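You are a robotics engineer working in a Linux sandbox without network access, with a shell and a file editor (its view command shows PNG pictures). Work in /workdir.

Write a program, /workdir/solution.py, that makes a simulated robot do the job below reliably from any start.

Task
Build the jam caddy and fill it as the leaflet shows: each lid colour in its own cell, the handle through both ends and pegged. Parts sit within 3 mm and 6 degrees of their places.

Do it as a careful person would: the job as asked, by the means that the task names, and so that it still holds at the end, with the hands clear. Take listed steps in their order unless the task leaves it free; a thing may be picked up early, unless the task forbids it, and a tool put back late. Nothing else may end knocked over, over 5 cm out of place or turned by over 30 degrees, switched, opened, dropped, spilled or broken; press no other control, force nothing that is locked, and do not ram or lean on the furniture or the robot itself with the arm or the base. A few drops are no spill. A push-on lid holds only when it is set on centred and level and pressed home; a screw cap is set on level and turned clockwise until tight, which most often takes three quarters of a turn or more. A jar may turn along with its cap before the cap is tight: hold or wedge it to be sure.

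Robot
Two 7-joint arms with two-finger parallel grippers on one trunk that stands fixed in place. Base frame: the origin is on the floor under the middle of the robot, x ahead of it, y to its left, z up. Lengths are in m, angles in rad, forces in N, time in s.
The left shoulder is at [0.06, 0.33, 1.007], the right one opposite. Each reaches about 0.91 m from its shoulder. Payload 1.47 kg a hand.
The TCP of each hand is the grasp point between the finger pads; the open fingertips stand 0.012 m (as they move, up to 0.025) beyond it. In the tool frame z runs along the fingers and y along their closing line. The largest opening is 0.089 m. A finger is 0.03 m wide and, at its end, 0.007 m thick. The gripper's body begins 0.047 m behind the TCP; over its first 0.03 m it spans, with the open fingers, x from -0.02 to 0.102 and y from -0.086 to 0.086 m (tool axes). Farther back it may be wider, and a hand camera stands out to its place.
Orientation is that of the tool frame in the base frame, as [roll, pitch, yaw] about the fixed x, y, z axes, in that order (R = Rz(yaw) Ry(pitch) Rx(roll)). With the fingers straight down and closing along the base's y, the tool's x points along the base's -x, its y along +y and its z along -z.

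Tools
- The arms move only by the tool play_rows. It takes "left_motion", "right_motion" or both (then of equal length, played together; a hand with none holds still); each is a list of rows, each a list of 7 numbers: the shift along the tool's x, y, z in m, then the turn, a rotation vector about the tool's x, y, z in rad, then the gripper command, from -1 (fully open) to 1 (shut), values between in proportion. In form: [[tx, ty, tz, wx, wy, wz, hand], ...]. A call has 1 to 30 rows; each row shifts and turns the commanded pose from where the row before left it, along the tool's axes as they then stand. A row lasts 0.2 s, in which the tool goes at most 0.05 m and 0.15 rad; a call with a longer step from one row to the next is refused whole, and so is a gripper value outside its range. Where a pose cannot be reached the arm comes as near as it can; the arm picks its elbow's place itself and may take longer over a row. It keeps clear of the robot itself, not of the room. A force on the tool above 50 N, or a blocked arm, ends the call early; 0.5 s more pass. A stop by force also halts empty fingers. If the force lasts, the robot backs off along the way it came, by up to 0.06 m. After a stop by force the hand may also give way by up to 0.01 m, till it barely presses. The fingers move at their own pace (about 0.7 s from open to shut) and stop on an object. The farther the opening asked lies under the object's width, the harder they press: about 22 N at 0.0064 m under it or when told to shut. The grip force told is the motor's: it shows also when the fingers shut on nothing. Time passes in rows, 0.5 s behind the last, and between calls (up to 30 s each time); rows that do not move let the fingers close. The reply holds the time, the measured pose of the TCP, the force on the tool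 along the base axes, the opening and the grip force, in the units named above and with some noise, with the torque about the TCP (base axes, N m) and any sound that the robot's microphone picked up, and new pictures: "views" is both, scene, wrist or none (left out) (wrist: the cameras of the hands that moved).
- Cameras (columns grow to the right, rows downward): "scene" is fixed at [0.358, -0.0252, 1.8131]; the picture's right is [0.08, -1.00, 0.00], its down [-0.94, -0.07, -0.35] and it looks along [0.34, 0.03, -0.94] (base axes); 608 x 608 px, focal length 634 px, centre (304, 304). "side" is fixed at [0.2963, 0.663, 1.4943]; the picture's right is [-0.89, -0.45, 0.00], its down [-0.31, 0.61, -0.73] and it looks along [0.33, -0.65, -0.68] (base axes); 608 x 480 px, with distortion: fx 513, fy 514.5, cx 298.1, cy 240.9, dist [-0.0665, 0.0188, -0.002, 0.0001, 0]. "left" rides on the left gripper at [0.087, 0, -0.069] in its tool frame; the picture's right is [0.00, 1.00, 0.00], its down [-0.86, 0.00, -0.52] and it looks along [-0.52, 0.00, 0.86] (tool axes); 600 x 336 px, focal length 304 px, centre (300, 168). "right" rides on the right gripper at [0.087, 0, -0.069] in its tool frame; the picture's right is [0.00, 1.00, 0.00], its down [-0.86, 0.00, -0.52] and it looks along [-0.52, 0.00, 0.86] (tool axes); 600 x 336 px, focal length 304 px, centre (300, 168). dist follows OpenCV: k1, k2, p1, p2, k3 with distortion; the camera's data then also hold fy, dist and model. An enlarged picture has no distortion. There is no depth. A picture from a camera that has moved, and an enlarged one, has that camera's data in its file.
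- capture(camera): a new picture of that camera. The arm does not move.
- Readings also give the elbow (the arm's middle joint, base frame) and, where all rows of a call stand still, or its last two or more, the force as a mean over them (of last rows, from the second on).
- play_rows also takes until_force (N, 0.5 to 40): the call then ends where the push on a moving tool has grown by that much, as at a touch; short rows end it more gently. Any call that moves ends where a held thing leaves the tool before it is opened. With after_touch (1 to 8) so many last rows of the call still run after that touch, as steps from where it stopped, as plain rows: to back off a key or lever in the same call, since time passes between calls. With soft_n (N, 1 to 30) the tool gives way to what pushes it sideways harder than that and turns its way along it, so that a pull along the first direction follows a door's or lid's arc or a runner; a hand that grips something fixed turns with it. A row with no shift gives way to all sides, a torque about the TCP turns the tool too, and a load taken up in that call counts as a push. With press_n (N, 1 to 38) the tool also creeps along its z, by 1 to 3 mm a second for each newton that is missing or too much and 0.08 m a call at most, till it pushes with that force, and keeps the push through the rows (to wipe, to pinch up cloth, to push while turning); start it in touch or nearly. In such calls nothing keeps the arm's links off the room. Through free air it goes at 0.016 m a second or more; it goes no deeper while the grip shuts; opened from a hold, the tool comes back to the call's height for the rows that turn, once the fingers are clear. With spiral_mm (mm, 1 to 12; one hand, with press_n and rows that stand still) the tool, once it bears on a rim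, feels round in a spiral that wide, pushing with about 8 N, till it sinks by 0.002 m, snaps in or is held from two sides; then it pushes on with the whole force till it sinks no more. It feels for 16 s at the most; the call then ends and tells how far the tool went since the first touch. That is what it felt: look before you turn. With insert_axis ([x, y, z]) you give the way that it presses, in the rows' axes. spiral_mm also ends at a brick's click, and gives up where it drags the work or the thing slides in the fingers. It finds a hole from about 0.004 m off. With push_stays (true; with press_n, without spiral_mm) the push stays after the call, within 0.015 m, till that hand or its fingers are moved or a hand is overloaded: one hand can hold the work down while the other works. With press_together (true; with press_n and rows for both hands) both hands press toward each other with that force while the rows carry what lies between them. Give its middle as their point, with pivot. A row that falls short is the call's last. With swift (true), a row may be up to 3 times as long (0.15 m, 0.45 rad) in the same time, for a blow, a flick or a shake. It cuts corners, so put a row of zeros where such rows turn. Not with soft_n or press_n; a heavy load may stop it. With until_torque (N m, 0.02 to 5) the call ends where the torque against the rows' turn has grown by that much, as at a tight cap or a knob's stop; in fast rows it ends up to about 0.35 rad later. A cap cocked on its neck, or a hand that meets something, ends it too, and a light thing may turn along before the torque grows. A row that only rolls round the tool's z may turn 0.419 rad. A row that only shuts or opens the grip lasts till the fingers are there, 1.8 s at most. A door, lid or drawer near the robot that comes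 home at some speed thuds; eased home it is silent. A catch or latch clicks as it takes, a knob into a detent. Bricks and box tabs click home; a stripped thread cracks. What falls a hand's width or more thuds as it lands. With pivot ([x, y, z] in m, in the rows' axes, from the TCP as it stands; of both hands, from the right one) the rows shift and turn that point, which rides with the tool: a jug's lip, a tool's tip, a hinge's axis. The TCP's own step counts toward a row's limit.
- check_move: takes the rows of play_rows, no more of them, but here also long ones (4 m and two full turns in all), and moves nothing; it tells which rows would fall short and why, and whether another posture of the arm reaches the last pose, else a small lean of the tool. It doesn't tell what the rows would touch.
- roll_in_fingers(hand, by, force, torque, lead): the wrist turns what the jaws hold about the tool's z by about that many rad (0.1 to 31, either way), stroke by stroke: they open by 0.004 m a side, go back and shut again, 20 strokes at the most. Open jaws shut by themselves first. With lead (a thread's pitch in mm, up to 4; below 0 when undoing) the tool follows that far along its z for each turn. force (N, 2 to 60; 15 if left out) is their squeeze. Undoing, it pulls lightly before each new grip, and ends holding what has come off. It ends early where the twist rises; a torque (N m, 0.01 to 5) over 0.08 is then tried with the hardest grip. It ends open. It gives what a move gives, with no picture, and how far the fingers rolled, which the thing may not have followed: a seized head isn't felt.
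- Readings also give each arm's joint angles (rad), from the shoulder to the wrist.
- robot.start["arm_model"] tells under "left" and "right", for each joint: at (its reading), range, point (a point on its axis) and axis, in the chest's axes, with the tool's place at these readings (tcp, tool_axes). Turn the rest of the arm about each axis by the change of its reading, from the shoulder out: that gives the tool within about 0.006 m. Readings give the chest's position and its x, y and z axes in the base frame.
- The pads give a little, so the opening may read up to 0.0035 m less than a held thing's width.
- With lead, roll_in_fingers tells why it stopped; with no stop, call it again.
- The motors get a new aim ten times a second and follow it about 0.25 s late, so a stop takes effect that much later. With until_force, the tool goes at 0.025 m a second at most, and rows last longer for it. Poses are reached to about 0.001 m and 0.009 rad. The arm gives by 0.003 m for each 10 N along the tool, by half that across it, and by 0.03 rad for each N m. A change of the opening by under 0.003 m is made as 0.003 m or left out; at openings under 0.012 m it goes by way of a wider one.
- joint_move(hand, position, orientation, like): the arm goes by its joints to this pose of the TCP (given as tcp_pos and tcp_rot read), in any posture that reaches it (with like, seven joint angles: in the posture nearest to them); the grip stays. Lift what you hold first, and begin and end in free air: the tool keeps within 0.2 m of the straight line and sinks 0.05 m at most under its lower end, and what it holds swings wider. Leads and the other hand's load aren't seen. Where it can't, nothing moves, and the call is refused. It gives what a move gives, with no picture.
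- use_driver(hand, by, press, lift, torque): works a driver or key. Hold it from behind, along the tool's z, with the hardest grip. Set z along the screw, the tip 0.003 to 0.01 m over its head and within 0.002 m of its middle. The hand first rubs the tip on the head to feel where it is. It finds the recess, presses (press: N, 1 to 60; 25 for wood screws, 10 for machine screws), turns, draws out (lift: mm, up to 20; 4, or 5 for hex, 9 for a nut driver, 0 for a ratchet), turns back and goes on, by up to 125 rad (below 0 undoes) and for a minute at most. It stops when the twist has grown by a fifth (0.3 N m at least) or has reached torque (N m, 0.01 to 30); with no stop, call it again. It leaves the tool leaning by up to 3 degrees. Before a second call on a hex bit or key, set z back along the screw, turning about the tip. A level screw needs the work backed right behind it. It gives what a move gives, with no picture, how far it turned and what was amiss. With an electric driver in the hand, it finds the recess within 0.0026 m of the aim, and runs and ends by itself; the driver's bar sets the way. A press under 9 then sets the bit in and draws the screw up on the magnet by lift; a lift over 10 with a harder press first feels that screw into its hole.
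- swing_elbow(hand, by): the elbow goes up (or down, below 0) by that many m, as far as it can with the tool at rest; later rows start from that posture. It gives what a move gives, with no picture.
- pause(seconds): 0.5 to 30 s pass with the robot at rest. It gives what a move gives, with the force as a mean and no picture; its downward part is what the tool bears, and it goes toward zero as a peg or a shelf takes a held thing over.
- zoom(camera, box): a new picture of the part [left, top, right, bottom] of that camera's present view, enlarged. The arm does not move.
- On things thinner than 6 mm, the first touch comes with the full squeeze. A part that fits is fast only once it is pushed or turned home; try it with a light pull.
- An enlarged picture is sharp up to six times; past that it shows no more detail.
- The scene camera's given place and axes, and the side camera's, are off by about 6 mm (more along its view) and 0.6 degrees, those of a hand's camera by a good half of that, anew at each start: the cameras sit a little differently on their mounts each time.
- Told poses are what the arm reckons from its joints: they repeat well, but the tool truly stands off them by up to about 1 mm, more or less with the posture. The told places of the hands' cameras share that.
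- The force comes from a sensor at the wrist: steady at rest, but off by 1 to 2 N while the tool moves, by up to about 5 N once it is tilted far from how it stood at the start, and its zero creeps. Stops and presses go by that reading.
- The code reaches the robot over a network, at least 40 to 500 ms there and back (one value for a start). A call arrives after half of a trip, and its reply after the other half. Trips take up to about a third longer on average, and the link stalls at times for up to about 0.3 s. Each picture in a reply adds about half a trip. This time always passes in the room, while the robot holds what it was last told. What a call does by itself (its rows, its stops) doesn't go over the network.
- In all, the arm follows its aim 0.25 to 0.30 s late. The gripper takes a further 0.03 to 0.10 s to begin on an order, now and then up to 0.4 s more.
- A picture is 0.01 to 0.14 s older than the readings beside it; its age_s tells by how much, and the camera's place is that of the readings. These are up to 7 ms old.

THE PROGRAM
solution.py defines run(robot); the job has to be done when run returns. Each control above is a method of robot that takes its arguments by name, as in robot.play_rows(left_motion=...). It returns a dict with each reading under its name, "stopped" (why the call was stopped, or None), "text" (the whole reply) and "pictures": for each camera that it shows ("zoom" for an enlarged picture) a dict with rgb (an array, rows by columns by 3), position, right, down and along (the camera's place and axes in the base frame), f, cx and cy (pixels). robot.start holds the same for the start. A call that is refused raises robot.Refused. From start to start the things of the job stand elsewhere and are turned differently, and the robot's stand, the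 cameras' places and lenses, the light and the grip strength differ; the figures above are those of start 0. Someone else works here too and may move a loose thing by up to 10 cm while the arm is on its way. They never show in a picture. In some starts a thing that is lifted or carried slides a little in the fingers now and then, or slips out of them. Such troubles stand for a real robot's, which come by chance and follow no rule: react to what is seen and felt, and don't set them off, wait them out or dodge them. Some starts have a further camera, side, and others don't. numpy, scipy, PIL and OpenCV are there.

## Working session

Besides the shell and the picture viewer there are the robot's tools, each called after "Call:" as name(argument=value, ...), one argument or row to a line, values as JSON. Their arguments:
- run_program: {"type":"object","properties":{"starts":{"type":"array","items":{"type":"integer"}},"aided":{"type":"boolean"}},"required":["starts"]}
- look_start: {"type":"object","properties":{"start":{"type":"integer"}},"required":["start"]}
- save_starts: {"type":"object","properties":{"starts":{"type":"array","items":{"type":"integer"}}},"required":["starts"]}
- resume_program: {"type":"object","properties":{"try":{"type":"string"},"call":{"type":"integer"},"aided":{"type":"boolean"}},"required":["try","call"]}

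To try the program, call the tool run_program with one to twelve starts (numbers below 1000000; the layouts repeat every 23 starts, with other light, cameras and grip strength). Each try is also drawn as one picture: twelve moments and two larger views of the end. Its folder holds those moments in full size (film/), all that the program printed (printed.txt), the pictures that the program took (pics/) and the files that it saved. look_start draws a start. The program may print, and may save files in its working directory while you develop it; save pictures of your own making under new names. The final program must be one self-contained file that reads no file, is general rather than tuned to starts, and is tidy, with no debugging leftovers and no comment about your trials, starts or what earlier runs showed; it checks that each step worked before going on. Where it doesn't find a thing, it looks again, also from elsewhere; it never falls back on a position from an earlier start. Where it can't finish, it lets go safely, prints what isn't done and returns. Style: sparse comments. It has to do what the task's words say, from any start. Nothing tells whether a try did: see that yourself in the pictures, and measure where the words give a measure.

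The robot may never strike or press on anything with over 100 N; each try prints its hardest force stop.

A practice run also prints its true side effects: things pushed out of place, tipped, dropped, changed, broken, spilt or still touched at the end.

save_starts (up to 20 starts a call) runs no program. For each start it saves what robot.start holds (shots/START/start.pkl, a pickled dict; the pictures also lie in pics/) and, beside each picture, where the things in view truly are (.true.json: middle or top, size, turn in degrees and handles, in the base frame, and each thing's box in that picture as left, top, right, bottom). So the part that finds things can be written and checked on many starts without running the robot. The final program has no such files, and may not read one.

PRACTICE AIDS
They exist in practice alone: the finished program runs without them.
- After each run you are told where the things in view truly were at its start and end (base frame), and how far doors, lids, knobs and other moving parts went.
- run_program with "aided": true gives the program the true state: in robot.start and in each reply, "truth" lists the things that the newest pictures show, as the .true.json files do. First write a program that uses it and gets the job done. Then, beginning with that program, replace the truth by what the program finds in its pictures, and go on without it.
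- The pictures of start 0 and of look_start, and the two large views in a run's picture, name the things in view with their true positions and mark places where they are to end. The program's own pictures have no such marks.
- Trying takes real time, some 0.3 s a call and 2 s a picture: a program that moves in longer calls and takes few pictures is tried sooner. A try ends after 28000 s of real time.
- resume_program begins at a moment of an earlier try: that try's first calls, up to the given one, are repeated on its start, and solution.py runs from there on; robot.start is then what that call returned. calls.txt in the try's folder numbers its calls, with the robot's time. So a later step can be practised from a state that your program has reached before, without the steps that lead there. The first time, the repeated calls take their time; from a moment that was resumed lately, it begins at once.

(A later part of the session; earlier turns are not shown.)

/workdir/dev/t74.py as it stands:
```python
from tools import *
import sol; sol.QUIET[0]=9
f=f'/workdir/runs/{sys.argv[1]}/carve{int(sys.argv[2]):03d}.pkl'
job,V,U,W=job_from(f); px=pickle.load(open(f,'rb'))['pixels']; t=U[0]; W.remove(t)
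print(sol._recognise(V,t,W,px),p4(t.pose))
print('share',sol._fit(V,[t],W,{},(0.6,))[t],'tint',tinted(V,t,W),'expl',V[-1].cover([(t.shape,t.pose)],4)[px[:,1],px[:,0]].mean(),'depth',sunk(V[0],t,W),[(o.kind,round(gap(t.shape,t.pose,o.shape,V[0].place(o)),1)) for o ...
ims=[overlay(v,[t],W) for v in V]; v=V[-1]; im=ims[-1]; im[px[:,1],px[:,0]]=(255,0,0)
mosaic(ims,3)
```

View /workdir/runs/026_start125/film.png

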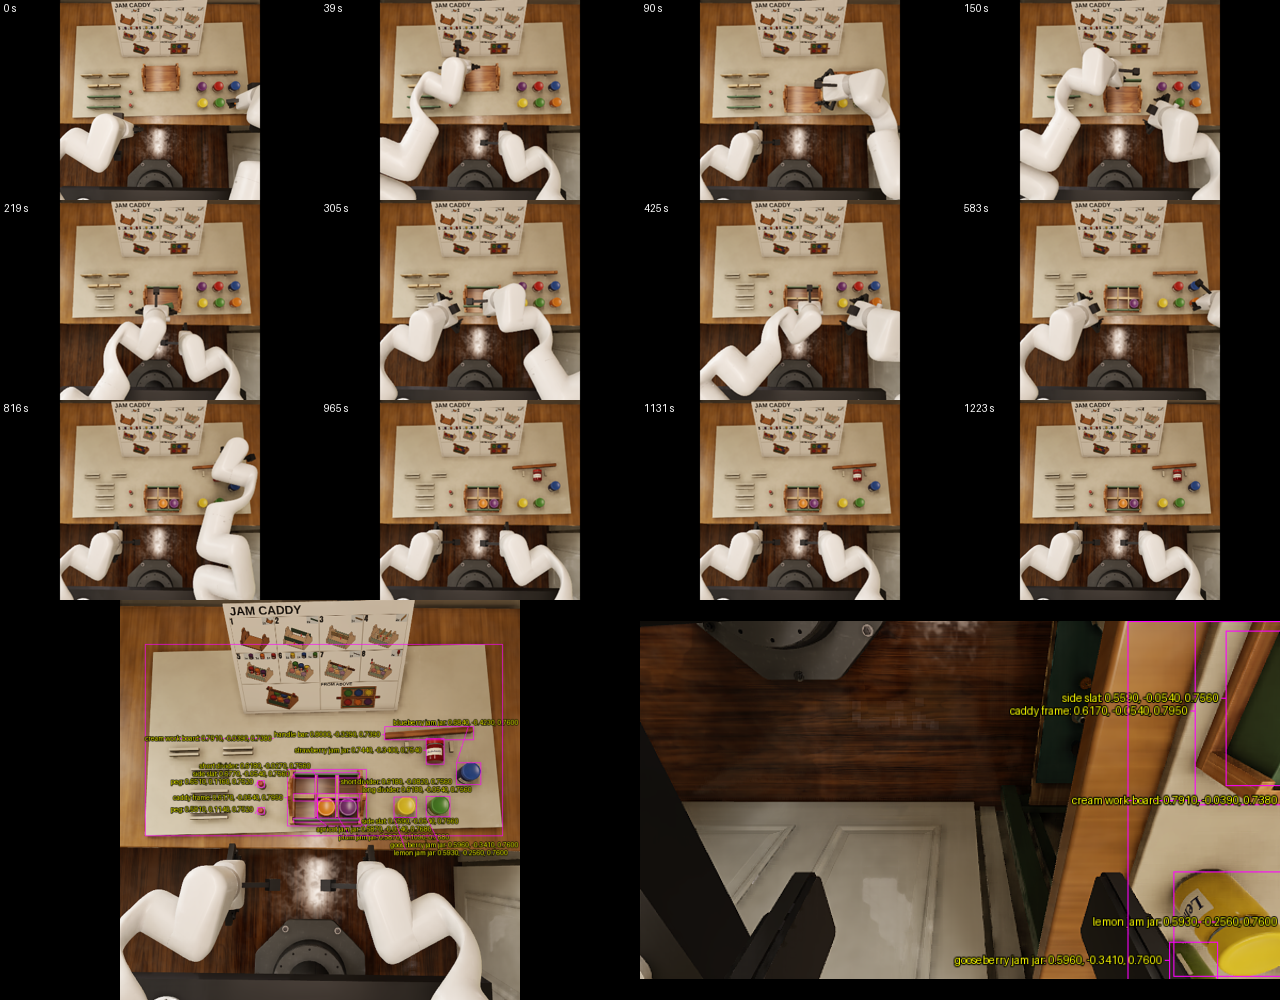

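```bash
cd /workdir/dev && python t74.py 026_start125 125 2>&1 | tail -3 | cut -c1-250; cd ..; awk '/^set_in peg/{f=1} f' runs/026_start122/log.txt | grep -v -E "^ fit[0-9]|joint|swing|\((39|40)[0-9]\.[0-9],-?1[45][0-9]" | cut -c1-150 | awk '/^clear_hands/{s=1} /^(set_in|check_frame)/{s=0} !s' | head -120
```

```text
False (716.2,-340.0,754.5 h-6.92 t90.6)
share (np.float64(0.5340096081458733), np.float64(566.4597979746447)) tint 0.8267919 expl 1.0 depth 8.237997800528404 [('board', np.float64(-0.0)), ('handle', np.float64(-8.2))]
set_in peg [call 564, 1475s]
choose peg [call 564, 1475s]
   -> left 14.0 (595.3,142.6,784.7 h103.00 t160.0) held [  -4.38   -0.     54.49 -116.4   116.4   -20.53]
  #565 play_ r (594.2,-64.9,978.2 h90.04 t157.1) w88.8 F[-0.2  0.   0.4] sp132 j7 1.6 ey-255   
  #566 play_ r (593.1,-60.8,981.2 h83.50 t156.2) w88.8 F[-0.4  0.6  0. ] sp143 j7 1.7 ey-258   
  #567 play_ l (589.0,137.0,917.6 h120.84 t163.3) w88.8 F[ 0.   0.9 -0.4] sp193 j7 -0.9 ey312   
  #568 play_ l (596.2,141.7,860.6 h102.59 t159.7) w88.8 F[ 0.   1.  -0.5] sp192 j7 -1.3 ey322   
 sight184 peg r30 True 0.96 0.98 (596.9,127.7,732.0 h-2.00 t0.0) moved 1.8
  #570 play_ l (596.0,142.1,860.3 h102.73 t159.8) w29.7 F[ 0.02  1.16 -0.39] sp193 j7 -1.3 ey322   
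  #571 play_ l (593.8,141.3,819.6 h102.59 t159.7) w29.7 F[ 0.   0.7 -0.6] sp199 j7 -1.4 ey322   
 sight185 peg r0 True 0.93 0.98 (597.1,127.7,732.0 h-1.98 t0.0) moved 0.3
  #573 play_ l (593.8,141.9,784.3 h102.69 t159.8) w29.7 F[ 0.   0.9 -0.4] sp200 j7 -1.4 ey322 6  
  #574 play_ l (593.9,142.0,784.5 h102.73 t159.8) w14.0 F[ 0.1   0.85 -0.31] sp201 j7 -1.4 ey322   
  #575 play_ l (594.0,142.0,809.4 h102.73 t159.8) w14.0 F[ 0.1  1.1 -0.8] sp200 j7 -1.4 ey322 12  
  #576 play_ l (593.7,142.3,859.6 h102.69 t159.8) w14.0 F[ 0.1  1.  -0.9] sp195 j7 -1.3 ey322   
seat left peg [call 576, 1508s]
  #577 play_ l (596.5,97.0,936.1 h135.67 t159.9) w23.5 F[-0.1  0.9 -0.4] sp194 j7 -0.5 ey303   thud
DROP peg (607.1,86.9,883.4 h45.67 t0.2)
TROUBLE the peg has slipped from the fingers
check_frame  [call 588, 1531s]
set_in peg [call 589, 1532s]
locate peg [call 589, 1532s]
  #590 play_ l (610.7,140.2,1003.1 h89.93 t138.0) w88.8 F[-0.1  1.4 -0.3] sp143 j7 -1.8 ey304   
  #592 play_ l (616.1,40.1,972.8 h100.07 t179.6) w88.8 F[ 0.3  1.1 -0.7] sp59 j7 -1.0 ey212   
  #594 play_ l (592.3,71.8,948.2 h179.85 t160.0) w88.8 F[ 0.   1.2 -0.8] sp180 j7 0.5 ey237   
  #596 play_ l (613.7,81.3,977.2 h-105.10 t169.8) w88.8 F[ 0.5  1.1 -0.5] sp67 j7 1.6 ey177   
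 settle peg 0.59 0.02 d[-0.97 -0.6  -2.27  0.26  0.25 -0.02]
  #604 play_ l (582.1,146.2,913.2 h89.88 t138.1) w88.8 F[ 0.1  0.9 -0.5] sp194 j7 -2.0 ey298   
  #606 play_ l (586.4,44.3,908.4 h100.07 t179.8) w88.8 F[ 0.4  1.2 -1. ] sp106 j7 -1.0 ey214   
  #608 play_ l (563.4,76.6,912.0 h179.93 t159.9) w88.8 F[ 0.3  1.2 -0.7] sp217 j7 0.5 ey243   
  #610 play_ l (585.1,86.4,910.4 h-105.04 t170.1) w88.8 F[ 0.2  1.2 -0.7] sp117 j7 1.6 ey170   
  truth [([0.592, 0.082, 0.738], -50.0, 90, [0.731, 0.745]), ([0.667, 0.125, 0.752], -92.0, 0, [0.732, 0.772])]
 carve197 peg scene 224px -> True middle [592.  82. 737.] h-9 t84
   found  peg (607.3,94.3,735.2 h-8.55 t83.5)
choose peg [call 614, 1601s]
choose_anyhow peg [call 614, 1605s]
   -> left 37.495119564870734 (593.7,90.5,759.6 h98.14 t160.0) held [-10.04 -13.97  22.24 -86.71  14.71 -33.3 ]
  #615 play_ r (561.9,-74.8,968.8 h113.90 t160.2) w88.8 F[-0.4  0.3  0.7] sp125 j7 1.3 ey-274   
  #616 play_ r (593.2,-60.6,980.5 h83.68 t156.2) w88.8 F[-0.8  0.1  0.2] sp142 j7 1.8 ey-275   
  #617 play_ l (593.2,91.5,834.4 h97.83 t160.2) w88.8 F[ 0.3  0.7 -0.5] sp176 j7 -1.5 ey268   
  #619 play_ l (593.2,91.2,834.8 h97.86 t160.2) w48.7 F[ 0.25  0.87 -0.51] sp177 j7 -1.5 ey268   
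  #620 play_ l (594.4,89.3,795.1 h97.86 t160.1) w48.7 F[0.3 0.8 0. ] sp177 j7 -1.5 ey258 6  
  #622 play_ l (593.8,89.4,795.1 h97.83 t160.0) w48.7 F[0.3 0.7 0.8] sp180 j7 -1.5 ey259 6 stopped in row 1 (left hand): the force on the tool changed
  #623 play_ l (593.9,89.1,844.7 h97.86 t160.3) w48.7 F[ 0.1  0.9 -1. ] sp174 j7 -1.5 ey266   
choose peg [call 623, 1752s]
choose_anyhow peg [call 623, 1757s]
   -> left 37.495119564870734 (593.7,90.5,759.6 h98.14 t160.0) held [-10.04 -13.97  22.24 -86.71  14.71 -33.3 ]
  #624 play_ l (593.7,89.2,894.7 h97.91 t160.2) w48.7 F[ 0.   1.3 -1. ] sp166 j7 -1.4 ey275   
  #626 play_ l (593.6,89.4,894.5 h97.91 t160.2) w48.7 F[ 0.04  1.27 -0.92] sp166 j7 -1.4 ey275   
  #627 play_ l (594.1,90.5,794.7 h97.93 t160.2) w48.7 F[0.1 0.7 0.3] sp179 j7 -1.5 ey259 6  
  #629 play_ l (594.5,90.5,794.5 h97.93 t160.2) w48.7 F[-0.4  1.1  0.9] sp178 j7 -1.5 ey259 6 stopped in row 1 (left hand): the force on the tool chan
  #630 play_ l (593.6,90.6,844.4 h97.91 t160.2) w48.7 F[ 0.2  1.4 -1.1] sp175 j7 -1.5 ey267   
choose peg [call 630, 1875s]
choose_anyhow peg [call 630, 1877s]
   -> left 37.495119564870734 (593.7,90.5,759.6 h98.14 t160.0) held [-10.04 -13.97  22.24 -86.71  14.71 -33.3 ]
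  #631 play_ l (594.6,90.3,894.0 h97.91 t160.2) w48.7 F[-0.3  1.4 -0.7] sp166 j7 -1.4 ey275   
  #633 play_ l (594.5,90.6,893.8 h97.91 t160.2) w48.7 F[-0.25  1.28 -0.92] sp166 j7 -1.4 ey275   
  #634 play_ l (592.8,90.5,794.6 h97.91 t160.2) w48.7 F[0.1 1.5 0. ] sp180 j7 -1.5 ey260 6  
  #636 play_ l (593.7,90.3,794.4 h97.85 t160.0) w48.7 F[0.  0.9 0.5] sp180 j7 -1.5 ey260 6 stopped in row 1 (left hand): the force on the tool changed
  #637 play_ l (592.9,90.4,844.4 h97.77 t160.4) w48.7 F[ 0.   1.3 -0.9] sp175 j7 -1.5 ey268   
TROUBLE the fingers do not get hold of the peg
check_frame  [call 648, 1997s]
set_in peg [call 649, 1998s]
locate peg [call 649, 1998s]
  #653 play_ l (582.4,146.4,913.2 h90.13 t137.9) w88.8 F[ 0.2  1.1 -0.8] sp195 j7 -2.0 ey302   
  #655 play_ l (587.6,44.3,908.7 h100.30 t179.6) w88.8 F[ 0.3  1.2 -1.2] sp106 j7 -1.0 ey214   
  #657 play_ l (562.8,76.2,911.6 h-179.85 t159.6) w88.8 F[ 0.   1.4 -0.8] sp219 j7 0.5 ey242   
  #659 play_ l (585.3,86.2,911.3 h-105.13 t170.4) w88.8 F[ 0.4  1.2 -1.4] sp116 j7 1.6 ey173   
  truth [([0.592, 0.082, 0.738], -50.0, 90, [0.731, 0.745]), ([0.667, 0.125, 0.752], -92.0, 0, [0.732, 0.772])]
 carve211 peg scene 231px -> True middle [592.  82. 738.] h-139 t91
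   found  peg (607.4,95.2,738.2 h-138.84 t90.6)
choose peg [call 663, 2036s]
choose_anyhow peg [call 663, 2039s]
   -> left 36.531899909730114 (590.1,93.5,759.7 h99.41 t160.0) held [ -6.27 -17.27  20.55  27.88 100.35 122.06]
  #664 play_ r (585.2,-63.4,978.5 h90.00 t157.0) w88.8 F[-0.4  0.   0.2] sp141 j7 1.7 ey-276   
  #665 play_ r (591.9,-60.4,981.4 h83.80 t156.4) w88.8 F[-0.5  0.3  0.1] sp143 j7 1.8 ey-276   
  #666 play_ l (590.0,93.8,834.3 h99.47 t159.9) w88.8 F[ 0.   1.3 -1. ] sp183 j7 -1.5 ey268   
  #668 play_ l (590.2,93.8,834.4 h99.58 t159.9) w49.3 F[ 0.53  1.4  -0.95] sp183 j7 -1.5 ey268   
  #669 play_ l (590.1,93.9,795.0 h99.47 t159.9) w48.7 F[ 0.1  1.4 -0.7] sp185 j7 -1.5 ey263 6  
  #671 play_ l (590.7,93.5,792.4 h99.50 t159.7) w48.7 F[ 0.1  1.2 -0.9] sp186 j7 -1.5 ey263 6 stopped in row 1 (left hand): the force on the tool chan
  #672 play_ l (589.8,93.9,842.2 h99.51 t160.0) w48.7 F[ 0.4  1.4 -1.2] sp183 j7 -1.4 ey271   
choose_anyhow peg [call 672, 2136s]
   -> left 36.531899909730114 (590.1,93.5,759.7 h99.41 t160.0) held [ -6.27 -17.27  20.55  27.88 100.35 122.06]
  #673 play_ l (590.5,94.0,895.4 h99.58 t160.0) w48.7 F[ 0.1  1.1 -0.8] sp172 j7 -1.4 ey279   
  #675 play_ l (590.3,93.9,895.2 h99.58 t160.0) w48.7 F[ 0.09  0.94 -0.76] sp173 j7 -1.4 ey279   
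  #676 play_ l (589.9,92.7,794.0 h99.58 t160.0) w48.7 F[ 0.3  1.  -0.8] sp185 j7 -1.5 ey263 6  
  #678 play_ l (589.8,92.4,791.8 h99.51 t160.0) w48.7 F[-0.1  1.  -0.8] sp185 j7 -1.5 ey263 6 stopped in row 1 (left hand): the force on the tool chan
  #679 play_ l (589.7,92.5,841.3 h99.51 t160.0) w48.7 F[ 0.1  1.1 -1. ] sp182 j7 -1.4 ey270   
choose_anyhow peg [call 679, 2238s]
   -> left 36.531899909730114 (590.1,93.5,759.7 h99.41 t160.0) held [ -6.27 -17.27  20.55  27.88 100.35 122.06]
  #680 play_ l (590.0,93.0,894.5 h99.58 t159.9) w48.7 F[ 0.3  0.9 -0.9] sp173 j7 -1.4 ey279   
  #682 play_ l (589.7,92.8,893.8 h99.47 t160.0) w48.7 F[ 0.33  0.89 -0.94] sp173 j7 -1.4 ey279   
  #683 play_ l (589.7,93.4,794.2 h99.61 t160.0) w48.7 F[ 0.2  1.2 -0.8] sp186 j7 -1.5 ey263 6  
  #685 play_ l (590.2,93.1,759.5 h99.58 t160.0) w48.7 F[ 0.5  1.  -0.9] sp184 j7 -1.6 ey259 6  
  #686 play_ l (593.3,93.9,765.4 h99.63 t159.7) w0.0 F[0.29 1.89 3.66] sp184 j7 -1.6 ey260   
  #687 play_ l (593.4,94.1,764.9 h99.67 t159.7) w48.4 F[ 0.24  0.95 -0.62] sp184 j7 -1.6 ey260   
  #688 play_ l (589.8,93.5,809.0 h99.76 t160.0) w48.4 F[ 0.2  0.8 -0.8] sp186 j7 -1.5 ey266   
TROUBLE the fingers do not get hold of the peg
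check_frame  [call 699, 2339s]
 settle frame 0.87 0.50 d[-0.59 -0.96  0.32 -0.    0.    0.67]
set_in peg [call 700, 2340s]
locate peg [call 700, 2340s]
  #704 play_ l (603.7,141.7,912.8 h89.72 t138.4) w88.5 F[ 0.2  0.7 -0.6] sp173 j7 -2.0 ey297   
  #706 play_ l (608.2,40.9,908.6 h100.13 t179.6) w88.5 F[ 0.6  1.1 -1.2] sp86 j7 -1.0 ey206   
  #708 play_ l (583.7,72.7,911.3 h179.82 t159.9) w88.5 F[ 0.4  0.7 -1. ] sp198 j7 0.5 ey223   
  #710 play_ l (606.0,81.9,911.5 h-105.00 t169.9) w88.5 F[ 0.6  0.9 -0.9] sp95 j7 1.5 ey156   
  truth [([0.605, 0.082, 0.738], 4.0, 90, [0.731, 0.745]), ([0.667, 0.125, 0.752], -92.0, 0, [0.732, 0.772])]
 carve225 peg scene 210px -> True middle [604.  82. 738.] h24 t75
   found  peg (602.6,101.0,733.4 h23.72 t75.2)
choose_anyhow peg [call 714, 2373s]
   -> left 12.143513519142328 (603.2,93.2,760.7 h95.26 t160.0) held [-16.7   -0.08  22.99 -62.    67.49 -67.94]
  #715 play_ r (584.2,-64.8,978.8 h90.04 t157.1) w88.8 F[-0.7  0.  -0.2] sp140 j7 1.7 ey-277   
  #716 play_ r (590.7,-62.0,981.7 h83.51 t156.4) w88.8 F[-0.6  0.2  0.2] sp145 j7 1.8 ey-277   
  #717 play_ l (603.4,93.0,836.1 h95.00 t160.1) w88.8 F[ 0.6  0.9 -1. ] sp164 j7 -1.5 ey267   
  #719 play_ l (602.8,92.8,835.2 h95.02 t159.8) w24.4 F[ 0.55  0.76 -0.94] sp164 j7 -1.5 ey267   
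  #720 play_ l (602.2,93.6,795.0 h95.02 t159.8) w24.4 F[ 0.5  0.7 -1. ] sp167 j7 -1.6 ey263 6  
  #722 play_ l (601.9,93.6,759.7 h95.02 t159.8) w24.4 F[ 0.4  0.6 -1. ] sp167 j7 -1.6 ey256 6  
  #723 play_ l (601.9,93.7,759.7 h95.02 t159.8) w13.2 F[ 0.4   0.69 -0.85] sp167 j7 -1.6 ey256   
  #724 play_ l (601.9,93.6,785.0 h95.02 t159.8) w13.2 F[ 0.4  0.9 -1.1] sp168 j7 -1.6 ey259 12  
  #725 play_ l (602.4,93.6,835.1 h95.13 t159.8) w13.2 F[ 0.3  1.3 -1.1] sp165 j7 -1.5 ey266   
```

```bash
cd /workdir; awk '/#725 /{f=1} f' runs/026_start122/log.txt | grep -v -E "^ fit[0-9]|joint|swing|\((39|40)[0-9]\.[0-9],-?1[45][0-9]" | cut -c1-150 | awk '/^clear_hands/{s=1} /^(set_in|check_frame)/{s=0} !s' | head -75
```

```text
  #725 play_ l (602.4,93.6,835.1 h95.13 t159.8) w13.2 F[ 0.3  1.3 -1.1] sp165 j7 -1.5 ey266   
set_down left [call 725, 2430s]
  #729 play_ l (602.6,93.9,900.0 h95.06 t159.8) w0.0 F[ 0.7  0.7 -0.9] sp154 j7 -1.5 ey276  stopped in row 3 (left hand): the held thing left the tool
TROUBLE the peg has slipped from the fingers
check_frame  [call 736, 2477s]
set_in peg [call 737, 2479s]
locate peg [call 737, 2479s]
  #738 play_ l (609.9,141.5,1002.8 h90.04 t137.7) w88.8 F[ 0.2  0.7 -1.1] sp144 j7 -1.9 ey305   
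  #740 play_ l (614.0,38.6,974.4 h100.13 t180.0) w88.8 F[ 0.5  0.7 -1. ] sp58 j7 -1.0 ey212   
  #742 play_ l (590.8,71.1,948.4 h-179.90 t160.1) w88.8 F[ 0.2  0.6 -1.3] sp180 j7 0.5 ey239   
  #744 play_ l (611.1,80.1,978.1 h-105.01 t170.4) w88.8 F[ 0.5  0.7 -1.5] sp69 j7 1.6 ey177   
  #751 play_ l (692.6,177.1,910.9 h89.97 t138.0) w88.8 F[ 0.3  0.8 -1.1] sp85 j7 -1.9 ey314   
  #753 play_ l (698.4,73.7,908.9 h100.30 t179.8) w88.8 F[ 0.5  0.6 -1. ] sp18 j7 -1.1 ey209   
  #757 play_ l (699.7,365.4,911.7 h90.01 t137.8) w88.8 F[ 0.1  0.5 -0.6] sp45 j7 -2.1 ey382   
  #759 play_ l (704.5,264.3,908.1 h99.67 t179.7) w88.8 F[ 0.4  0.7 -1.4] sp59 j7 -1.5 ey254   
  #763 play_ r (683.0,-242.6,912.3 h-90.27 t138.0) w88.8 F[-0.9  0.2  0.2] sp90 j7 -2.0 ey-336   
  #765 play_ r (688.1,-141.8,908.5 h-99.90 t179.8) w88.8 F[-0.7  0.2 -0.4] sp51 j7 -1.2 ey-227   
  #769 play_ r (634.6,-288.2,913.2 h-89.83 t137.9) w88.8 F[-1.   0.4  0.2] sp127 j7 -2.2 ey-332   
  #771 play_ r (682.4,-331.7,908.5 h-99.79 t179.9) w88.8 F[-0.2  0.1 -0.2] sp83 j7 -1.6 ey-276   
TROUBLE the peg is not to be found
check_frame  [call 778, 2570s]
set_in peg [call 779, 2572s]
locate peg [call 779, 2572s]
  #780 play_ l (610.1,139.6,1001.7 h90.08 t138.4) w88.8 F[ 0.3  0.7 -0.7] sp143 j7 -1.8 ey301   
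  #782 play_ l (613.7,39.3,974.1 h100.42 t179.7) w88.8 F[ 0.6  0.8 -1.1] sp58 j7 -1.0 ey212   
  #784 play_ l (590.3,70.9,949.3 h-179.97 t160.1) w88.8 F[ 0.4  0.8 -1.2] sp180 j7 0.5 ey239   
  #786 play_ l (611.4,80.2,978.4 h-104.83 t169.9) w88.8 F[ 0.3  0.7 -1.5] sp67 j7 1.6 ey175   
  #793 play_ l (692.0,176.9,914.4 h90.32 t137.9) w88.8 F[ 0.2  0.8 -1.2] sp87 j7 -1.9 ey315   
  #795 play_ l (699.0,74.1,908.3 h100.19 t179.6) w88.8 F[ 0.1  0.6 -1.1] sp20 j7 -1.1 ey207   
  #799 play_ l (701.4,364.2,910.2 h89.77 t137.9) w88.8 F[ 0.5  0.5 -0.8] sp42 j7 -2.1 ey382   
  #801 play_ l (703.6,264.2,908.6 h99.79 t179.9) w88.8 F[ 0.5  0.8 -1.2] sp58 j7 -1.5 ey254   
  #805 play_ r (683.2,-242.9,913.5 h-90.03 t137.5) w88.8 F[-0.8  0.4  0.2] sp90 j7 -2.0 ey-331   
  #807 play_ r (686.7,-140.4,908.1 h-99.79 t179.8) w88.8 F[0.2 0.  0. ] sp52 j7 -1.3 ey-225   
  #811 play_ r (633.6,-289.5,912.1 h-89.95 t137.9) w88.8 F[-0.7 -0.1  0.4] sp129 j7 -2.2 ey-332   
  #813 play_ r (682.3,-331.7,908.7 h-99.90 t179.7) w88.8 F[-0.7  0.1  0. ] sp83 j7 -1.6 ey-276   
TROUBLE the peg is not to be found
Traceback (most recent call last):
  File "solution.py", line 1979, in insist
    try: return _insist(self, step, *a)
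                ~~~~~~~^^^^^^^^^^^^^^^^
  File "solution.py", line 1846, in insist
    return step(*arguments)
  File "solution.py", line 1965, in g
    r = f(self, *a, **k)
  File "solution.py", line 1742, in set_in
    self.locate(thing)
    ~~~~~~~~~~~^^^^^^^
  File "solution.py", line 1965, in g
    r = f(self, *a, **k)
  File "solution.py", line 1427, in locate
    raise Trouble(f"the {thing.name} is not to be found")
<run_path>.Trouble: the peg is not to be found

GAVEUP peg the peg is not to be found
finish  [call 819, 2664s]
set_in peg [call 823, 2668s]
choose peg [call 823, 2668s]
   -> left 14.0 (659.4,143.1,786.7 h118.00 t160.0) held [  -0.37   -0.     58.08 -116.4   116.4   -20.53]
  #824 play_ r (583.8,-262.6,980.4 h89.99 t157.2) w88.8 F[-0.8 -0.4 -0.6] sp162 j7 1.3 ey-321   
  #825 play_ r (590.2,-265.8,983.1 h83.30 t156.3) w88.8 F[-0.6  0.1 -0.1] sp168 j7 1.4 ey-323   
  #826 play_ l (659.8,144.2,862.5 h118.02 t160.0) w88.8 F[ 0.3  0.6 -0.4] sp147 j7 -1.2 ey277   
 sight263 peg r30 True 0.96 0.99 (666.9,125.3,732.0 h-2.00 t0.0) moved 1.8
  #828 play_ l (659.4,144.1,862.2 h118.04 t160.0) w29.7 F[ 0.39  0.76 -0.86] sp147 j7 -1.2 ey277   
  #829 play_ l (657.5,142.7,821.1 h118.02 t160.0) w29.7 F[ 0.1  0.9 -0.6] sp153 j7 -1.2 ey270   
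 sight264 peg r0 True 0.96 0.98 (667.2,125.4,732.0 h-2.00 t0.0) moved 0.3
  #831 play_ l (657.4,142.3,785.8 h118.02 t160.0) w29.7 F[ 0.2  0.9 -0.7] sp154 j7 -1.3 ey268 6  
  #832 play_ l (657.4,142.2,786.1 h118.02 t160.0) w13.7 F[ 0.16  0.76 -0.63] sp154 j7 -1.3 ey268   
  #833 play_ l (657.1,142.4,811.3 h117.94 t160.1) w13.7 F[ 0.2  0.8 -1.1] sp153 j7 -1.2 ey270 12  
  #834 play_ l (656.8,142.8,861.4 h117.94 t160.1) w13.7 F[ 0.2  0.6 -1.3] sp149 j7 -1.2 ey275   
seat left peg [call 834, 2705s]
  #835 play_ l (590.2,-128.6,938.4 h164.77 t160.4) w13.7 F[ 0.3  0.7 -1.1] sp77 j7 0.5 ey160   
 settle peg 0.91 0.98 d[ 0.17 -0.4   1.81  0.04  0.13  0.  ]
  #839 play_ l (589.8,-130.0,933.3 h164.98 t160.2) w13.7 F[ 0.3  0.6 -0.9] sp77 j7 0.5 ey157   
  #840 play_ l (589.6,-129.2,913.1 h164.98 t160.2) w13.7 F[ 0.1  0.7 -1. ] sp82 j7 0.5 ey155 5  
line_up left peg [call 840, 2725s]
```

```bash
cd /workdir; awk '/^set_in peg/{f=1} f' runs/026_start120/log.txt | grep -E "^(set_in|choose|seat|hand_over|set_down|release|TROUBLE|DROP|line_up|centre| carve|   |  truth| settle| sight)|stopped" | cut -c1-150 | head -70; echo; awk '/^set_in short/{f=1} /^set_in .* jar/{f=0} f' runs/026_start117/log.txt | grep -B28 -A2 "does not go in" | grep -v "^ fit" | cut -c1-140
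```

```text
set_in peg [call 549, 1502s]
choose peg [call 549, 1502s]
   -> left 14.0 (583.2,140.9,784.1 h103.00 t165.0) held [   3.38   -0.     54.8  -119.27  119.27  -15.7 ]
 sight194 peg r30 True 0.96 0.98 (586.6,123.5,732.0 h-2.00 t0.0) moved 0.6
 sight195 peg r0 True 0.98 0.98 (586.3,123.2,732.0 h-2.00 t0.0) moved 0.4
seat left peg [call 561, 1540s]
DROP peg (591.8,95.9,883.3 h33.60 t0.4)
TROUBLE the peg has slipped from the fingers
set_in peg [call 574, 1563s]
  truth [([0.578, 0.085, 0.738], -30.0, 90, [0.728, 0.748]), ([0.656, 0.121, 0.752], -93.0, 0, [0.732, 0.772])]
 carve203 peg scene 237px -> True middle [578.  85. 738.] h-118 t91
   found  peg (588.5,101.6,738.8 h-117.72 t91.5)
choose peg [call 588, 1598s]
choose_anyhow peg [call 588, 1602s]
   -> left 14.052540493634831 (574.4,89.9,761.0 h-106.49 t140.0) held [ 26.04  10.2    7.22  40.37 -33.54 -57.07]
  #595 play_ l (575.2,90.5,873.0 h-106.52 t140.1) w26.0 F[ 0.4 -1.1 -0.5] sp153 j7 1.0 ey282 6 stopped in row 1 (left hand): the force on the tool cha
 sight205 peg r0 True 0.96 0.97 (588.2,101.2,739.2 h-118.46 t91.2) moved 0.9
  #597 play_ l (574.9,90.9,871.4 h-106.30 t139.9) w26.0 F[ 0.6 -1.  -0.1] sp155 j7 1.0 ey282 6 stopped in row 1 (left hand): the force on the tool cha
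choose peg [call 598, 1763s]
choose_anyhow peg [call 598, 1765s]
   -> left 13.022764509938849 (578.0,92.2,761.7 h-121.46 t140.0) held [ 24.4    3.97   8.87  29.02 -42.74 -63.97]
  #603 play_ l (578.6,92.8,871.7 h-121.03 t139.8) w26.0 F[ 0.7 -0.6 -0.4] sp110 j7 0.9 ey281 6 stopped in row 2 (left hand): the force on the tool cha
 sight207 peg r0 True 0.97 0.98 (588.1,101.2,739.3 h-118.63 t91.1) moved 0.2
  #605 play_ l (578.2,92.8,870.8 h-121.03 t139.8) w26.0 F[ 0.4 -1.1 -0.6] sp111 j7 0.9 ey281 6 stopped in row 1 (left hand): the force on the tool cha
choose peg [call 606, 1889s]
choose_anyhow peg [call 606, 1891s]
   -> left 13.022752838658343 (577.9,92.2,761.8 h-121.42 t140.0) held [ 24.44   3.97   8.91  29.07 -42.82 -63.96]
  #610 play_ l (578.0,92.4,870.3 h-121.08 t139.9) w26.0 F[ 0.7 -0.1  0.3] sp109 j7 0.9 ey282 6 stopped in row 2 (left hand): the force on the tool cha
 sight209 peg r0 True 0.97 0.98 (588.1,101.3,739.3 h-118.62 t91.1) moved 0.1
  #612 play_ l (578.7,92.0,869.0 h-121.08 t139.8) w26.0 F[ 0.3 -1.  -1. ] sp109 j7 0.9 ey282 6 stopped in row 1 (left hand): the force on the tool cha
TROUBLE the fingers do not get hold of the peg
set_in peg [call 625, 2016s]
  truth [([0.578, 0.085, 0.738], -30.0, 90, [0.728, 0.748]), ([0.656, 0.121, 0.752], -93.0, 0, [0.732, 0.772])]
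 carve217 peg scene 241px -> True middle [578.  85. 738.] h-114 t89
   found  peg (589.0,101.7,737.2 h-113.54 t88.5)
choose peg [call 638, 2053s]
choose_anyhow peg [call 638, 2055s]
   -> left 12.814328894006684 (581.9,90.8,761.0 h-122.56 t140.0) held [ 25.27   0.05   9.91 -36.11 -42.44  74.92]
  #645 play_ l (582.5,90.6,868.3 h-122.76 t140.1) w24.4 F[ 0.  -0.6 -0.6] sp103 j7 0.9 ey277 6 stopped in row 2 (left hand): the force on the tool cha
 sight219 peg r0 True 0.94 0.96 (588.7,101.3,737.7 h-111.85 t88.3) moved 0.9
  #647 play_ l (581.7,90.8,867.4 h-122.75 t140.3) w24.4 F[ 0.1 -1.  -0.8] sp103 j7 0.9 ey276 6 stopped in row 1 (left hand): the force on the tool cha
choose_anyhow peg [call 648, 2175s]
   -> left 12.814474949152451 (578.4,92.5,761.7 h-122.35 t140.0) held [ 25.33   4.05   9.99 -36.28 -42.65  74.84]
  #652 play_ l (578.8,92.3,859.4 h-122.71 t139.9) w24.4 F[ 0.2 -0.6 -0.7] sp107 j7 0.9 ey278 6 stopped in row 2 (left hand): the force on the tool cha
 sight221 peg r0 True 0.98 0.87 (588.3,101.5,737.9 h-110.97 t88.2) moved 0.5
set_down left [call 657, 2275s]
  #663 play_ l (704.7,146.5,761.2 h-92.17 t139.6) w14.0 F[ 0.5 -1.4 -0.5] sp73 j7 1.1 ey293 4 stopped in row 2 (left hand): the force on the tool chan
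release left [call 663, 2309s]
  truth [([0.705, 0.14, 0.738], 1.0, 90, [0.73, 0.746]), ([0.656, 0.121, 0.752], -93.0, 0, [0.732, 0.772])]
 carve228 peg scene 204px -> True middle [705. 139. 738.] h-86 t90
   found  peg (704.4,159.5,737.6 h-86.24 t89.7)
choose peg [call 683, 2359s]
   -> left 6.0 (702.0,158.5,759.3 h91.49 t173.5) held [ -1.    -0.    21.76 -69.28  69.28 -69.28]
 sight229 peg r30 True 0.95 0.98 (705.3,159.3,737.6 h-85.79 t89.5) moved 0.9
 sight230 peg r0 True 0.97 0.98 (705.2,159.2,738.0 h-85.08 t89.4) moved 0.6
hand_over left peg [call 694, 2403s]
 settle peg 0.97 0.99 d[ 0.12  2.6   1.75  0.04  0.51 -0.37]
seat right peg [call 715, 2501s]
 settle handle 0.71 0.66 d[ -0.28 -14.3   -0.59  -0.04   0.03   0.21]
 settle peg 0.93 0.98 d[ 1.07 -1.77  0.31  0.91  0.45 -0.  ]
line_up right peg [call 721, 2520s]
   lined [ 0.7   0.56  1.36 -0.17  0.02  0.09]
  #728 play_ r (585.0,56.8,912.2 h150.70 t158.3) w13.6 F[ 0.7 -0.2  1.9] sp89 j7 1.3 ey-167 3 stopped in row 2 (right hand): the force on the tool cha
  #730 play_ r (585.6,56.1,911.9 h150.63 t158.3) w13.6 F[1.2 0.1 1.3] sp90 j7 1.3 ey-168 3 stopped in row 3 (right hand): the force on the tool change
  #732 play_ r (584.2,55.9,912.1 h150.63 t158.3) w13.6 F[0.8 0.3 1.2] sp91 j7 1.4 ey-168 3 stopped in row 3 (right hand): the force on the tool change
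  #734 play_ r (584.1,57.4,911.8 h150.59 t158.3) w13.6 F[0.7 0.  1.8] sp89 j7 1.4 ey-167 3 stopped in row 3 (right hand): the force on the tool change
  #736 play_ r (584.7,55.2,911.8 h150.63 t158.3) w13.6 F[0.8 0.1 1.4] sp91 j7 1.3 ey-168 3 stopped in row 3 (right hand): the force on the tool change
  #738 play_ r (585.4,56.9,911.6 h150.63 t158.3) w13.6 F[1.  0.1 1.5] sp89 j7 1.3 ey-167 3 stopped in row 3 (right hand): the force on the tool change
  #740 play_ r (583.9,55.8,911.9 h150.63 t158.3) w13.6 F[1.1 0.5 1.5] sp91 j7 1.4 ey-168 3 stopped in row 3 (right hand): the force on the tool change
  #742 play_ r (583.3,56.7,911.6 h150.63 t158.4) w14.0 F[0.9 0.4 1.2] sp91 j7 1.4 ey-168 3 stopped in row 3 (right hand): the force on the tool change

  #245 play_ l (563.6,83.2,799.1 h179.70 t164.7) w6.0 F[-0.26 -0.21 -0.29] sp220 j7 0.4 ey209 3  
  #246 play_ l (563.6,83.2,798.9 h179.76 t164.7) w6.0 F[-2.39  0.73  2.99] sp220 j7 0.4 ey209 3 stopped in row 3 (left hand): the force on t
  #247 play_ l (564.0,84.3,801.2 h179.70 t164.7) w6.0 F[ 0.2 -0.2 -1. ] sp221 j7 0.4 ey211   
  #248 play_ l (563.8,84.0,799.1 h179.70 t164.7) w6.0 F[ 0.1  0.  -0.7] sp221 j7 0.4 ey210 3 stopped in row 3 (left hand): the force on the 
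  #249 play_ l (563.6,82.1,801.5 h179.76 t164.7) w6.0 F[ 0.1 -0.1 -0.9] sp220 j7 0.4 ey210   
  #250 play_ l (563.9,81.9,799.9 h179.76 t164.7) w6.0 F[ 0.2 -0.1 -0.1] sp220 j7 0.4 ey209 3 stopped in row 3 (left hand): the force on the 
  #251 play_ l (563.8,82.9,802.1 h179.76 t164.7) w6.0 F[ 0.3 -0.4 -0.6] sp220 j7 0.4 ey210   
  #252 play_ l (563.8,83.1,799.0 h179.70 t164.7) w6.0 F[ 0.1 -0.3 -0.5] sp220 j7 0.4 ey210 3 stopped in row 3 (left hand): the force on the 
  #253 play_ l (563.6,83.2,800.8 h179.76 t164.7) w6.0 F[-0.3 -0.3 -1. ] sp220 j7 0.4 ey210   
  #254 play_ l (563.8,83.0,799.1 h179.76 t164.7) w6.0 F[-1.7   0.51  2.3 ] sp220 j7 0.4 ey210 3 stopped in row 4 (left hand): the force on t
  #255 play_ l (563.9,84.2,801.1 h179.76 t164.7) w6.0 F[-0.3 -0.3 -0.7] sp221 j7 0.4 ey211   
  #256 play_ l (563.7,83.9,798.9 h179.70 t164.7) w6.0 F[-0.1 -0.2 -0.6] sp221 j7 0.4 ey210 3 stopped in row 3 (left hand): the force on the 
  #257 play_ l (564.3,81.8,800.8 h179.76 t164.7) w6.0 F[-0.1  0.3 -0.9] sp219 j7 0.4 ey210   
  #258 play_ l (564.1,81.6,799.9 h179.76 t164.7) w6.0 F[ 0.2  0.4 -0.4] sp219 j7 0.4 ey210 3 stopped in row 3 (left hand): the force on the 
  #259 play_ l (564.3,82.7,802.0 h179.76 t164.7) w6.0 F[ 0.  -0.5 -0.6] sp219 j7 0.4 ey211   
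  #260 play_ l (564.2,82.8,798.9 h179.76 t164.7) w6.0 F[-0.2  0.1 -0.6] sp220 j7 0.4 ey210 3 stopped in row 3 (left hand): the force on the 
  #261 play_ l (564.4,83.5,801.2 h179.70 t164.7) w6.0 F[ 0.6 -0.3 -1.3] sp220 j7 0.4 ey211   
  #262 play_ l (564.1,83.5,799.0 h179.76 t164.7) w6.0 F[-0.1  0.1 -0.5] sp220 j7 0.4 ey210 3 stopped in row 3 (left hand): the force on the 
  #263 play_ l (564.4,84.6,801.1 h179.76 t164.7) w6.0 F[ 0.1 -0.3 -0.4] sp220 j7 0.4 ey211   
  #264 play_ l (564.6,84.5,799.3 h179.76 t164.7) w6.0 F[-0.1 -0.1 -0.4] sp220 j7 0.4 ey211 3 stopped in row 3 (left hand): the force on the 
  #265 play_ l (564.3,81.2,801.4 h179.76 t164.7) w6.0 F[-0.3  0.2 -0.8] sp219 j7 0.4 ey210   
  #266 play_ l (564.3,81.1,799.9 h179.76 t164.7) w6.0 F[ 0.2  0.  -0.7] sp219 j7 0.4 ey210 3 stopped in row 3 (left hand): the force on the 
  #267 play_ l (564.8,84.3,802.1 h179.76 t164.7) w6.0 F[ 0.  -0.6 -0.4] sp220 j7 0.4 ey212   
  #268 play_ l (564.6,84.3,798.9 h179.76 t164.7) w6.0 F[-0.3 -0.4 -0.3] sp220 j7 0.4 ey211 3 stopped in row 3 (left hand): the force on the 
  #269 play_ l (565.0,81.6,800.7 h179.70 t164.7) w6.0 F[-0.2  0.  -0.6] sp218 j7 0.4 ey210   
  #270 play_ l (564.9,81.4,799.7 h179.76 t164.7) w6.0 F[ 0.  -0.1 -0.4] sp218 j7 0.4 ey210 3 stopped in row 3 (left hand): the force on the 
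   eased False
  #271 play_ l (564.4,81.1,824.5 h179.76 t164.7) w6.0 F[ 0.2 -0.3 -0.6] sp217 j7 0.4 ey219   
TROUBLE the short divider does not go in
clear_hands  [call 271, 727s]
  #272 play_ l (564.6,81.7,927.8 h179.76 t164.7) w6.0 F[ 0.1 -0.2 -0.7] sp196 j7 0.5 ey258 10  
```

```bash
cd /workdir; awk '/^set_in short/{f=1} /^set_in .* jar/{f=0} f' runs/026_start117/log.txt | grep -E "^(set_in|choose|seat|release|TROUBLE|line_up|ease|   | settle| fit)|#2(0[5-9]|1[0-9]|3[0-9]|4[0-4]) " | cut -c1-175 | head -75
```

```text
set_in short divider [call 150, 454s]
choose short divider [call 150, 454s]
   -> left 5.8 (728.2,394.1,773.9 h-88.68 t165.0) held [  25.02   -0.     51.14 -119.27  119.27  -15.7 ]
seat left short divider [call 160, 477s]
 fit22 frame 0.90/1544.5 d[ 0.33 -0.01 -0.09 -0.   -0.    0.22] nudge 0.24 1.61 0.53
 fit23 frame 0.90/1544.5 d[-0.   -0.02  0.01 -0.   -0.   -0.01] long divider 0.97/276.5 d[-0.04  0.01 -0.01 -0.    0.07 -0.02] short divider 0.91/284.5 d[-0.   -0.12 -0.05  0.
line_up left short divider [call 166, 496s]
 fit24 frame 0.92/1151.5 d[ 0.36  0.96  0.37 -0.   -0.    0.04] nudge 0.31 1.90 0.85
 settle short divider 0.93 0.73 d[-0.6  -0.62 -0.85  0.4   0.13 -0.1 ]
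 fit25 frame 0.92/1152.5 d[ 0.03  0.08  0.03 -0.   -0.   -0.01] long divider 0.95/283.5 d[ 0.04  0.04 -0.03 -0.   -0.11  0.01] short divider 0.92/194.5 d[-0.03  0.05  0.12  0.
   lined [-0.46 -0.03  1.51 -0.02  0.29 -0.1 ]
ease left [call 171, 504s]
   eased True
ease left [call 174, 510s]
   eased True
release left long divider [call 178, 520s]
 settle frame 0.64 0.77 d[-2.07 -1.03  1.26 -0.   -0.    0.08]
 fit26 frame 0.92/1159.5 d[ 2.12  1.14 -0.55 -0.   -0.   -0.04] nudge 0.63 1.84 0.63
 settle short divider 0.96 0.73 d[ 0.56  0.08 -1.29 -0.16  0.39  0.13]
 fit27 frame 0.92/1161.5 d[-0.03 -0.   -0.01 -0.   -0.    0.01] long divider 0.95/265.5 d[-0.02 -0.11 -0.02 -0.   -0.12  0.03] short divider 0.97/123.0 d[ 0.03  0.04  0.13  0.
   =>  short divider (0.1,-27.8,0.2 h89.98 t0.8) misfit 0.6
set_in short divider [call 184, 528s]
choose short divider [call 184, 528s]
   -> left 5.8 (730.5,323.5,773.9 h91.46 t165.0) held [  25.02   -0.     51.14 -119.27  119.27  -15.7 ]
seat left short divider [call 193, 549s]
 settle frame 0.52 0.80 d[-1.14 -0.98 -0.9   0.    0.    0.72]
 fit28 frame 0.91/1708.5 d[ 1.27  0.88  0.03 -0.   -0.   -0.73] nudge 0.25 1.94 1.02
 settle short divider 0.87 0.99 d[-0.06  1.69 -1.88 -0.24  0.03 -0.03]
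 fit29 frame 0.91/1695.5 d[-0.05 -0.01  0.02 -0.   -0.   -0.01] long divider 0.94/228.0 d[-0.05 -0.05  0.05  0.    0.05  0.  ] short divider 0.87/239.5 d[-0.01 -0.09 -0.08  0.
line_up left short divider [call 199, 568s]
 settle frame 0.56 0.72 d[-0.58 -0.4   0.58 -0.   -0.   -0.8 ]
 fit30 frame 0.93/1270.0 d[ 0.75  0.49 -0.12 -0.   -0.    0.84] nudge 0.34 2.29 0.83
 fit31 frame 0.93/1270.0 d[ 0.01  0.01 -0.01 -0.   -0.    0.02] long divider 0.98/311.0 d[-0.01  0.11 -0.03  0.   -0.03 -0.  ] short divider 0.92/240.0 d[ 0.03  0.01  0.06  0.
   lined [-0.26 -0.41 -0.2   0.12 -0.2   0.14]
ease left [call 204, 577s]
  #205 play_ l (561.3,83.2,821.0 h-179.85 t164.3) w6.0 F[ 0.35  0.16 -0.4 ] sp222 j7 0.4 ey214   
  #206 play_ l (561.3,82.9,814.6 h-179.85 t164.3) w6.0 F[ 0.3  -0.19 -0.53] sp222 j7 0.4 ey212 3  
  #207 play_ l (561.4,82.8,812.6 h-179.85 t164.3) w6.0 F[ 0.28 -0.12 -0.73] sp222 j7 0.4 ey211 3  
   eased True
ease left [call 207, 583s]
  #208 play_ l (561.4,82.8,812.7 h-179.85 t164.3) w6.0 F[ 0.26 -0.13 -0.68] sp222 j7 0.4 ey211   
  #209 play_ l (561.5,83.1,799.4 h-179.82 t164.3) w6.0 F[-1.74  0.86  2.65] sp222 j7 0.4 ey206 3 stopped in row 7 (left hand): the force on the tool changed by as much as w 
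  #210 play_ l (561.6,84.0,801.5 h-179.85 t164.3) w6.0 F[ 0.1 -0.1 -0.6] sp223 j7 0.4 ey207   
  #211 play_ l (561.8,83.9,799.2 h-179.82 t164.3) w6.0 F[-0.3 -0.2 -0.5] sp223 j7 0.4 ey207 3 stopped in row 3 (left hand): the force on the tool changed by as much as w 
  #212 play_ l (561.3,81.5,801.9 h-179.82 t164.3) w6.0 F[ 0.3 -0.3 -0.7] sp222 j7 0.4 ey207   
  #213 play_ l (561.6,81.9,800.0 h-179.85 t164.2) w6.0 F[-0.1  0.1 -0.5] sp222 j7 0.4 ey206 3 stopped in row 3 (left hand): the force on the tool changed by as much as w 
  #214 play_ l (561.7,82.9,802.2 h-179.84 t164.3) w6.0 F[ 0.5 -0.2 -0.8] sp222 j7 0.4 ey207   
  #215 play_ l (561.8,82.7,799.4 h-179.84 t164.3) w6.0 F[ 0.2  0.4 -0.3] sp222 j7 0.4 ey206 3 stopped in row 3 (left hand): the force on the tool changed by as much as w 
  #216 play_ l (562.0,82.5,801.5 h-179.87 t164.3) w6.0 F[ 0.4 -0.1 -0.6] sp222 j7 0.4 ey207   
  #217 play_ l (561.7,82.7,799.7 h-179.84 t164.3) w6.0 F[ 0.   0.1 -0.2] sp222 j7 0.4 ey206 3 stopped in row 3 (left hand): the force on the tool changed by as much as w 
  #218 play_ l (561.8,84.2,801.3 h-179.84 t164.3) w6.0 F[-0.5  0.1 -0.4] sp223 j7 0.4 ey208   
  #219 play_ l (561.7,84.5,799.2 h-179.87 t164.3) w6.0 F[-0.2  0.1 -0.4] sp223 j7 0.4 ey207 3 stopped in row 3 (left hand): the force on the tool changed by as much as w 
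  #230 play_ l (563.1,83.1,801.7 h-179.85 t164.3) w6.0 F[-0.1  0.1 -0.6] sp221 j7 0.4 ey208   
  #231 play_ l (563.4,83.6,799.0 h-179.85 t164.3) w6.0 F[ 0.  -0.6 -0.6] sp221 j7 0.4 ey207 3 stopped in row 3 (left hand): the force on the tool changed by as much as w 
  #232 play_ l (563.1,82.0,801.1 h-179.85 t164.3) w6.0 F[ 0.   0.3 -0.1] sp221 j7 0.4 ey207   
  #233 play_ l (563.4,81.3,799.7 h-179.85 t164.0) w6.0 F[-1.39  0.57  2.79] sp221 j7 0.4 ey206 3 stopped in row 4 (left hand): the force on the tool changed by as much as w 
   eased False
  #234 play_ l (563.3,81.6,823.7 h-179.85 t164.1) w6.0 F[ 0.4  0.2 -0.6] sp220 j7 0.5 ey216   
line_up left short divider [call 234, 648s]
 settle frame 0.61 0.69 d[-0.43 -1.7   0.9  -0.   -0.   -0.4 ]
 fit32 frame 0.93/1280.0 d[ 2.22  1.05 -0.45 -0.   -0.    0.1 ] nudge 0.59 2.31 0.76
 fit33 frame 0.93/1280.5 d[-0.05  0.02 -0.02 -0.   -0.    0.01] long divider 0.91/310.5 d[ 0.01  0.04 -0.    0.   -0.03 -0.01] short divider 0.88/240.0 d[ 0.02  0.08  0.04  0.
  #238 play_ l (564.8,83.0,820.3 h179.66 t164.2) w6.0 F[ 0.4  0.3 -0.4] sp220 j7 0.4 ey217 5  
  #239 play_ l (564.0,82.8,820.3 h179.74 t164.8) w6.0 F[-0.1  0.3 -0.7] sp219 j7 0.4 ey218 5  
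  #240 play_ l (563.8,82.9,820.3 h179.76 t164.7) w6.0 F[-0.2 -0.2 -0.5] sp219 j7 0.4 ey217 5  
   lined [-0.31 -0.37 -0.65  0.18  0.03  0.24]
ease left [call 240, 658s]
  #241 play_ l (563.9,82.9,820.3 h179.76 t164.7) w6.0 F[-0.03 -0.19 -0.55] sp219 j7 0.4 ey217   
  #242 play_ l (563.4,82.8,815.6 h179.70 t164.7) w6.0 F[ 0.3  -0.36 -0.62] sp220 j7 0.4 ey215 3  
  #243 play_ l (563.3,83.1,813.4 h179.76 t164.7) w6.0 F[ 0.34  0.05 -0.54] sp220 j7 0.4 ey214 3  
   eased True
ease left [call 243, 664s]
  #244 play_ l (563.3,83.0,813.4 h179.76 t164.7) w6.0 F[ 0.28  0.07 -0.53] sp220 j7 0.4 ey214   
   eased False
TROUBLE the short divider does not go in
```

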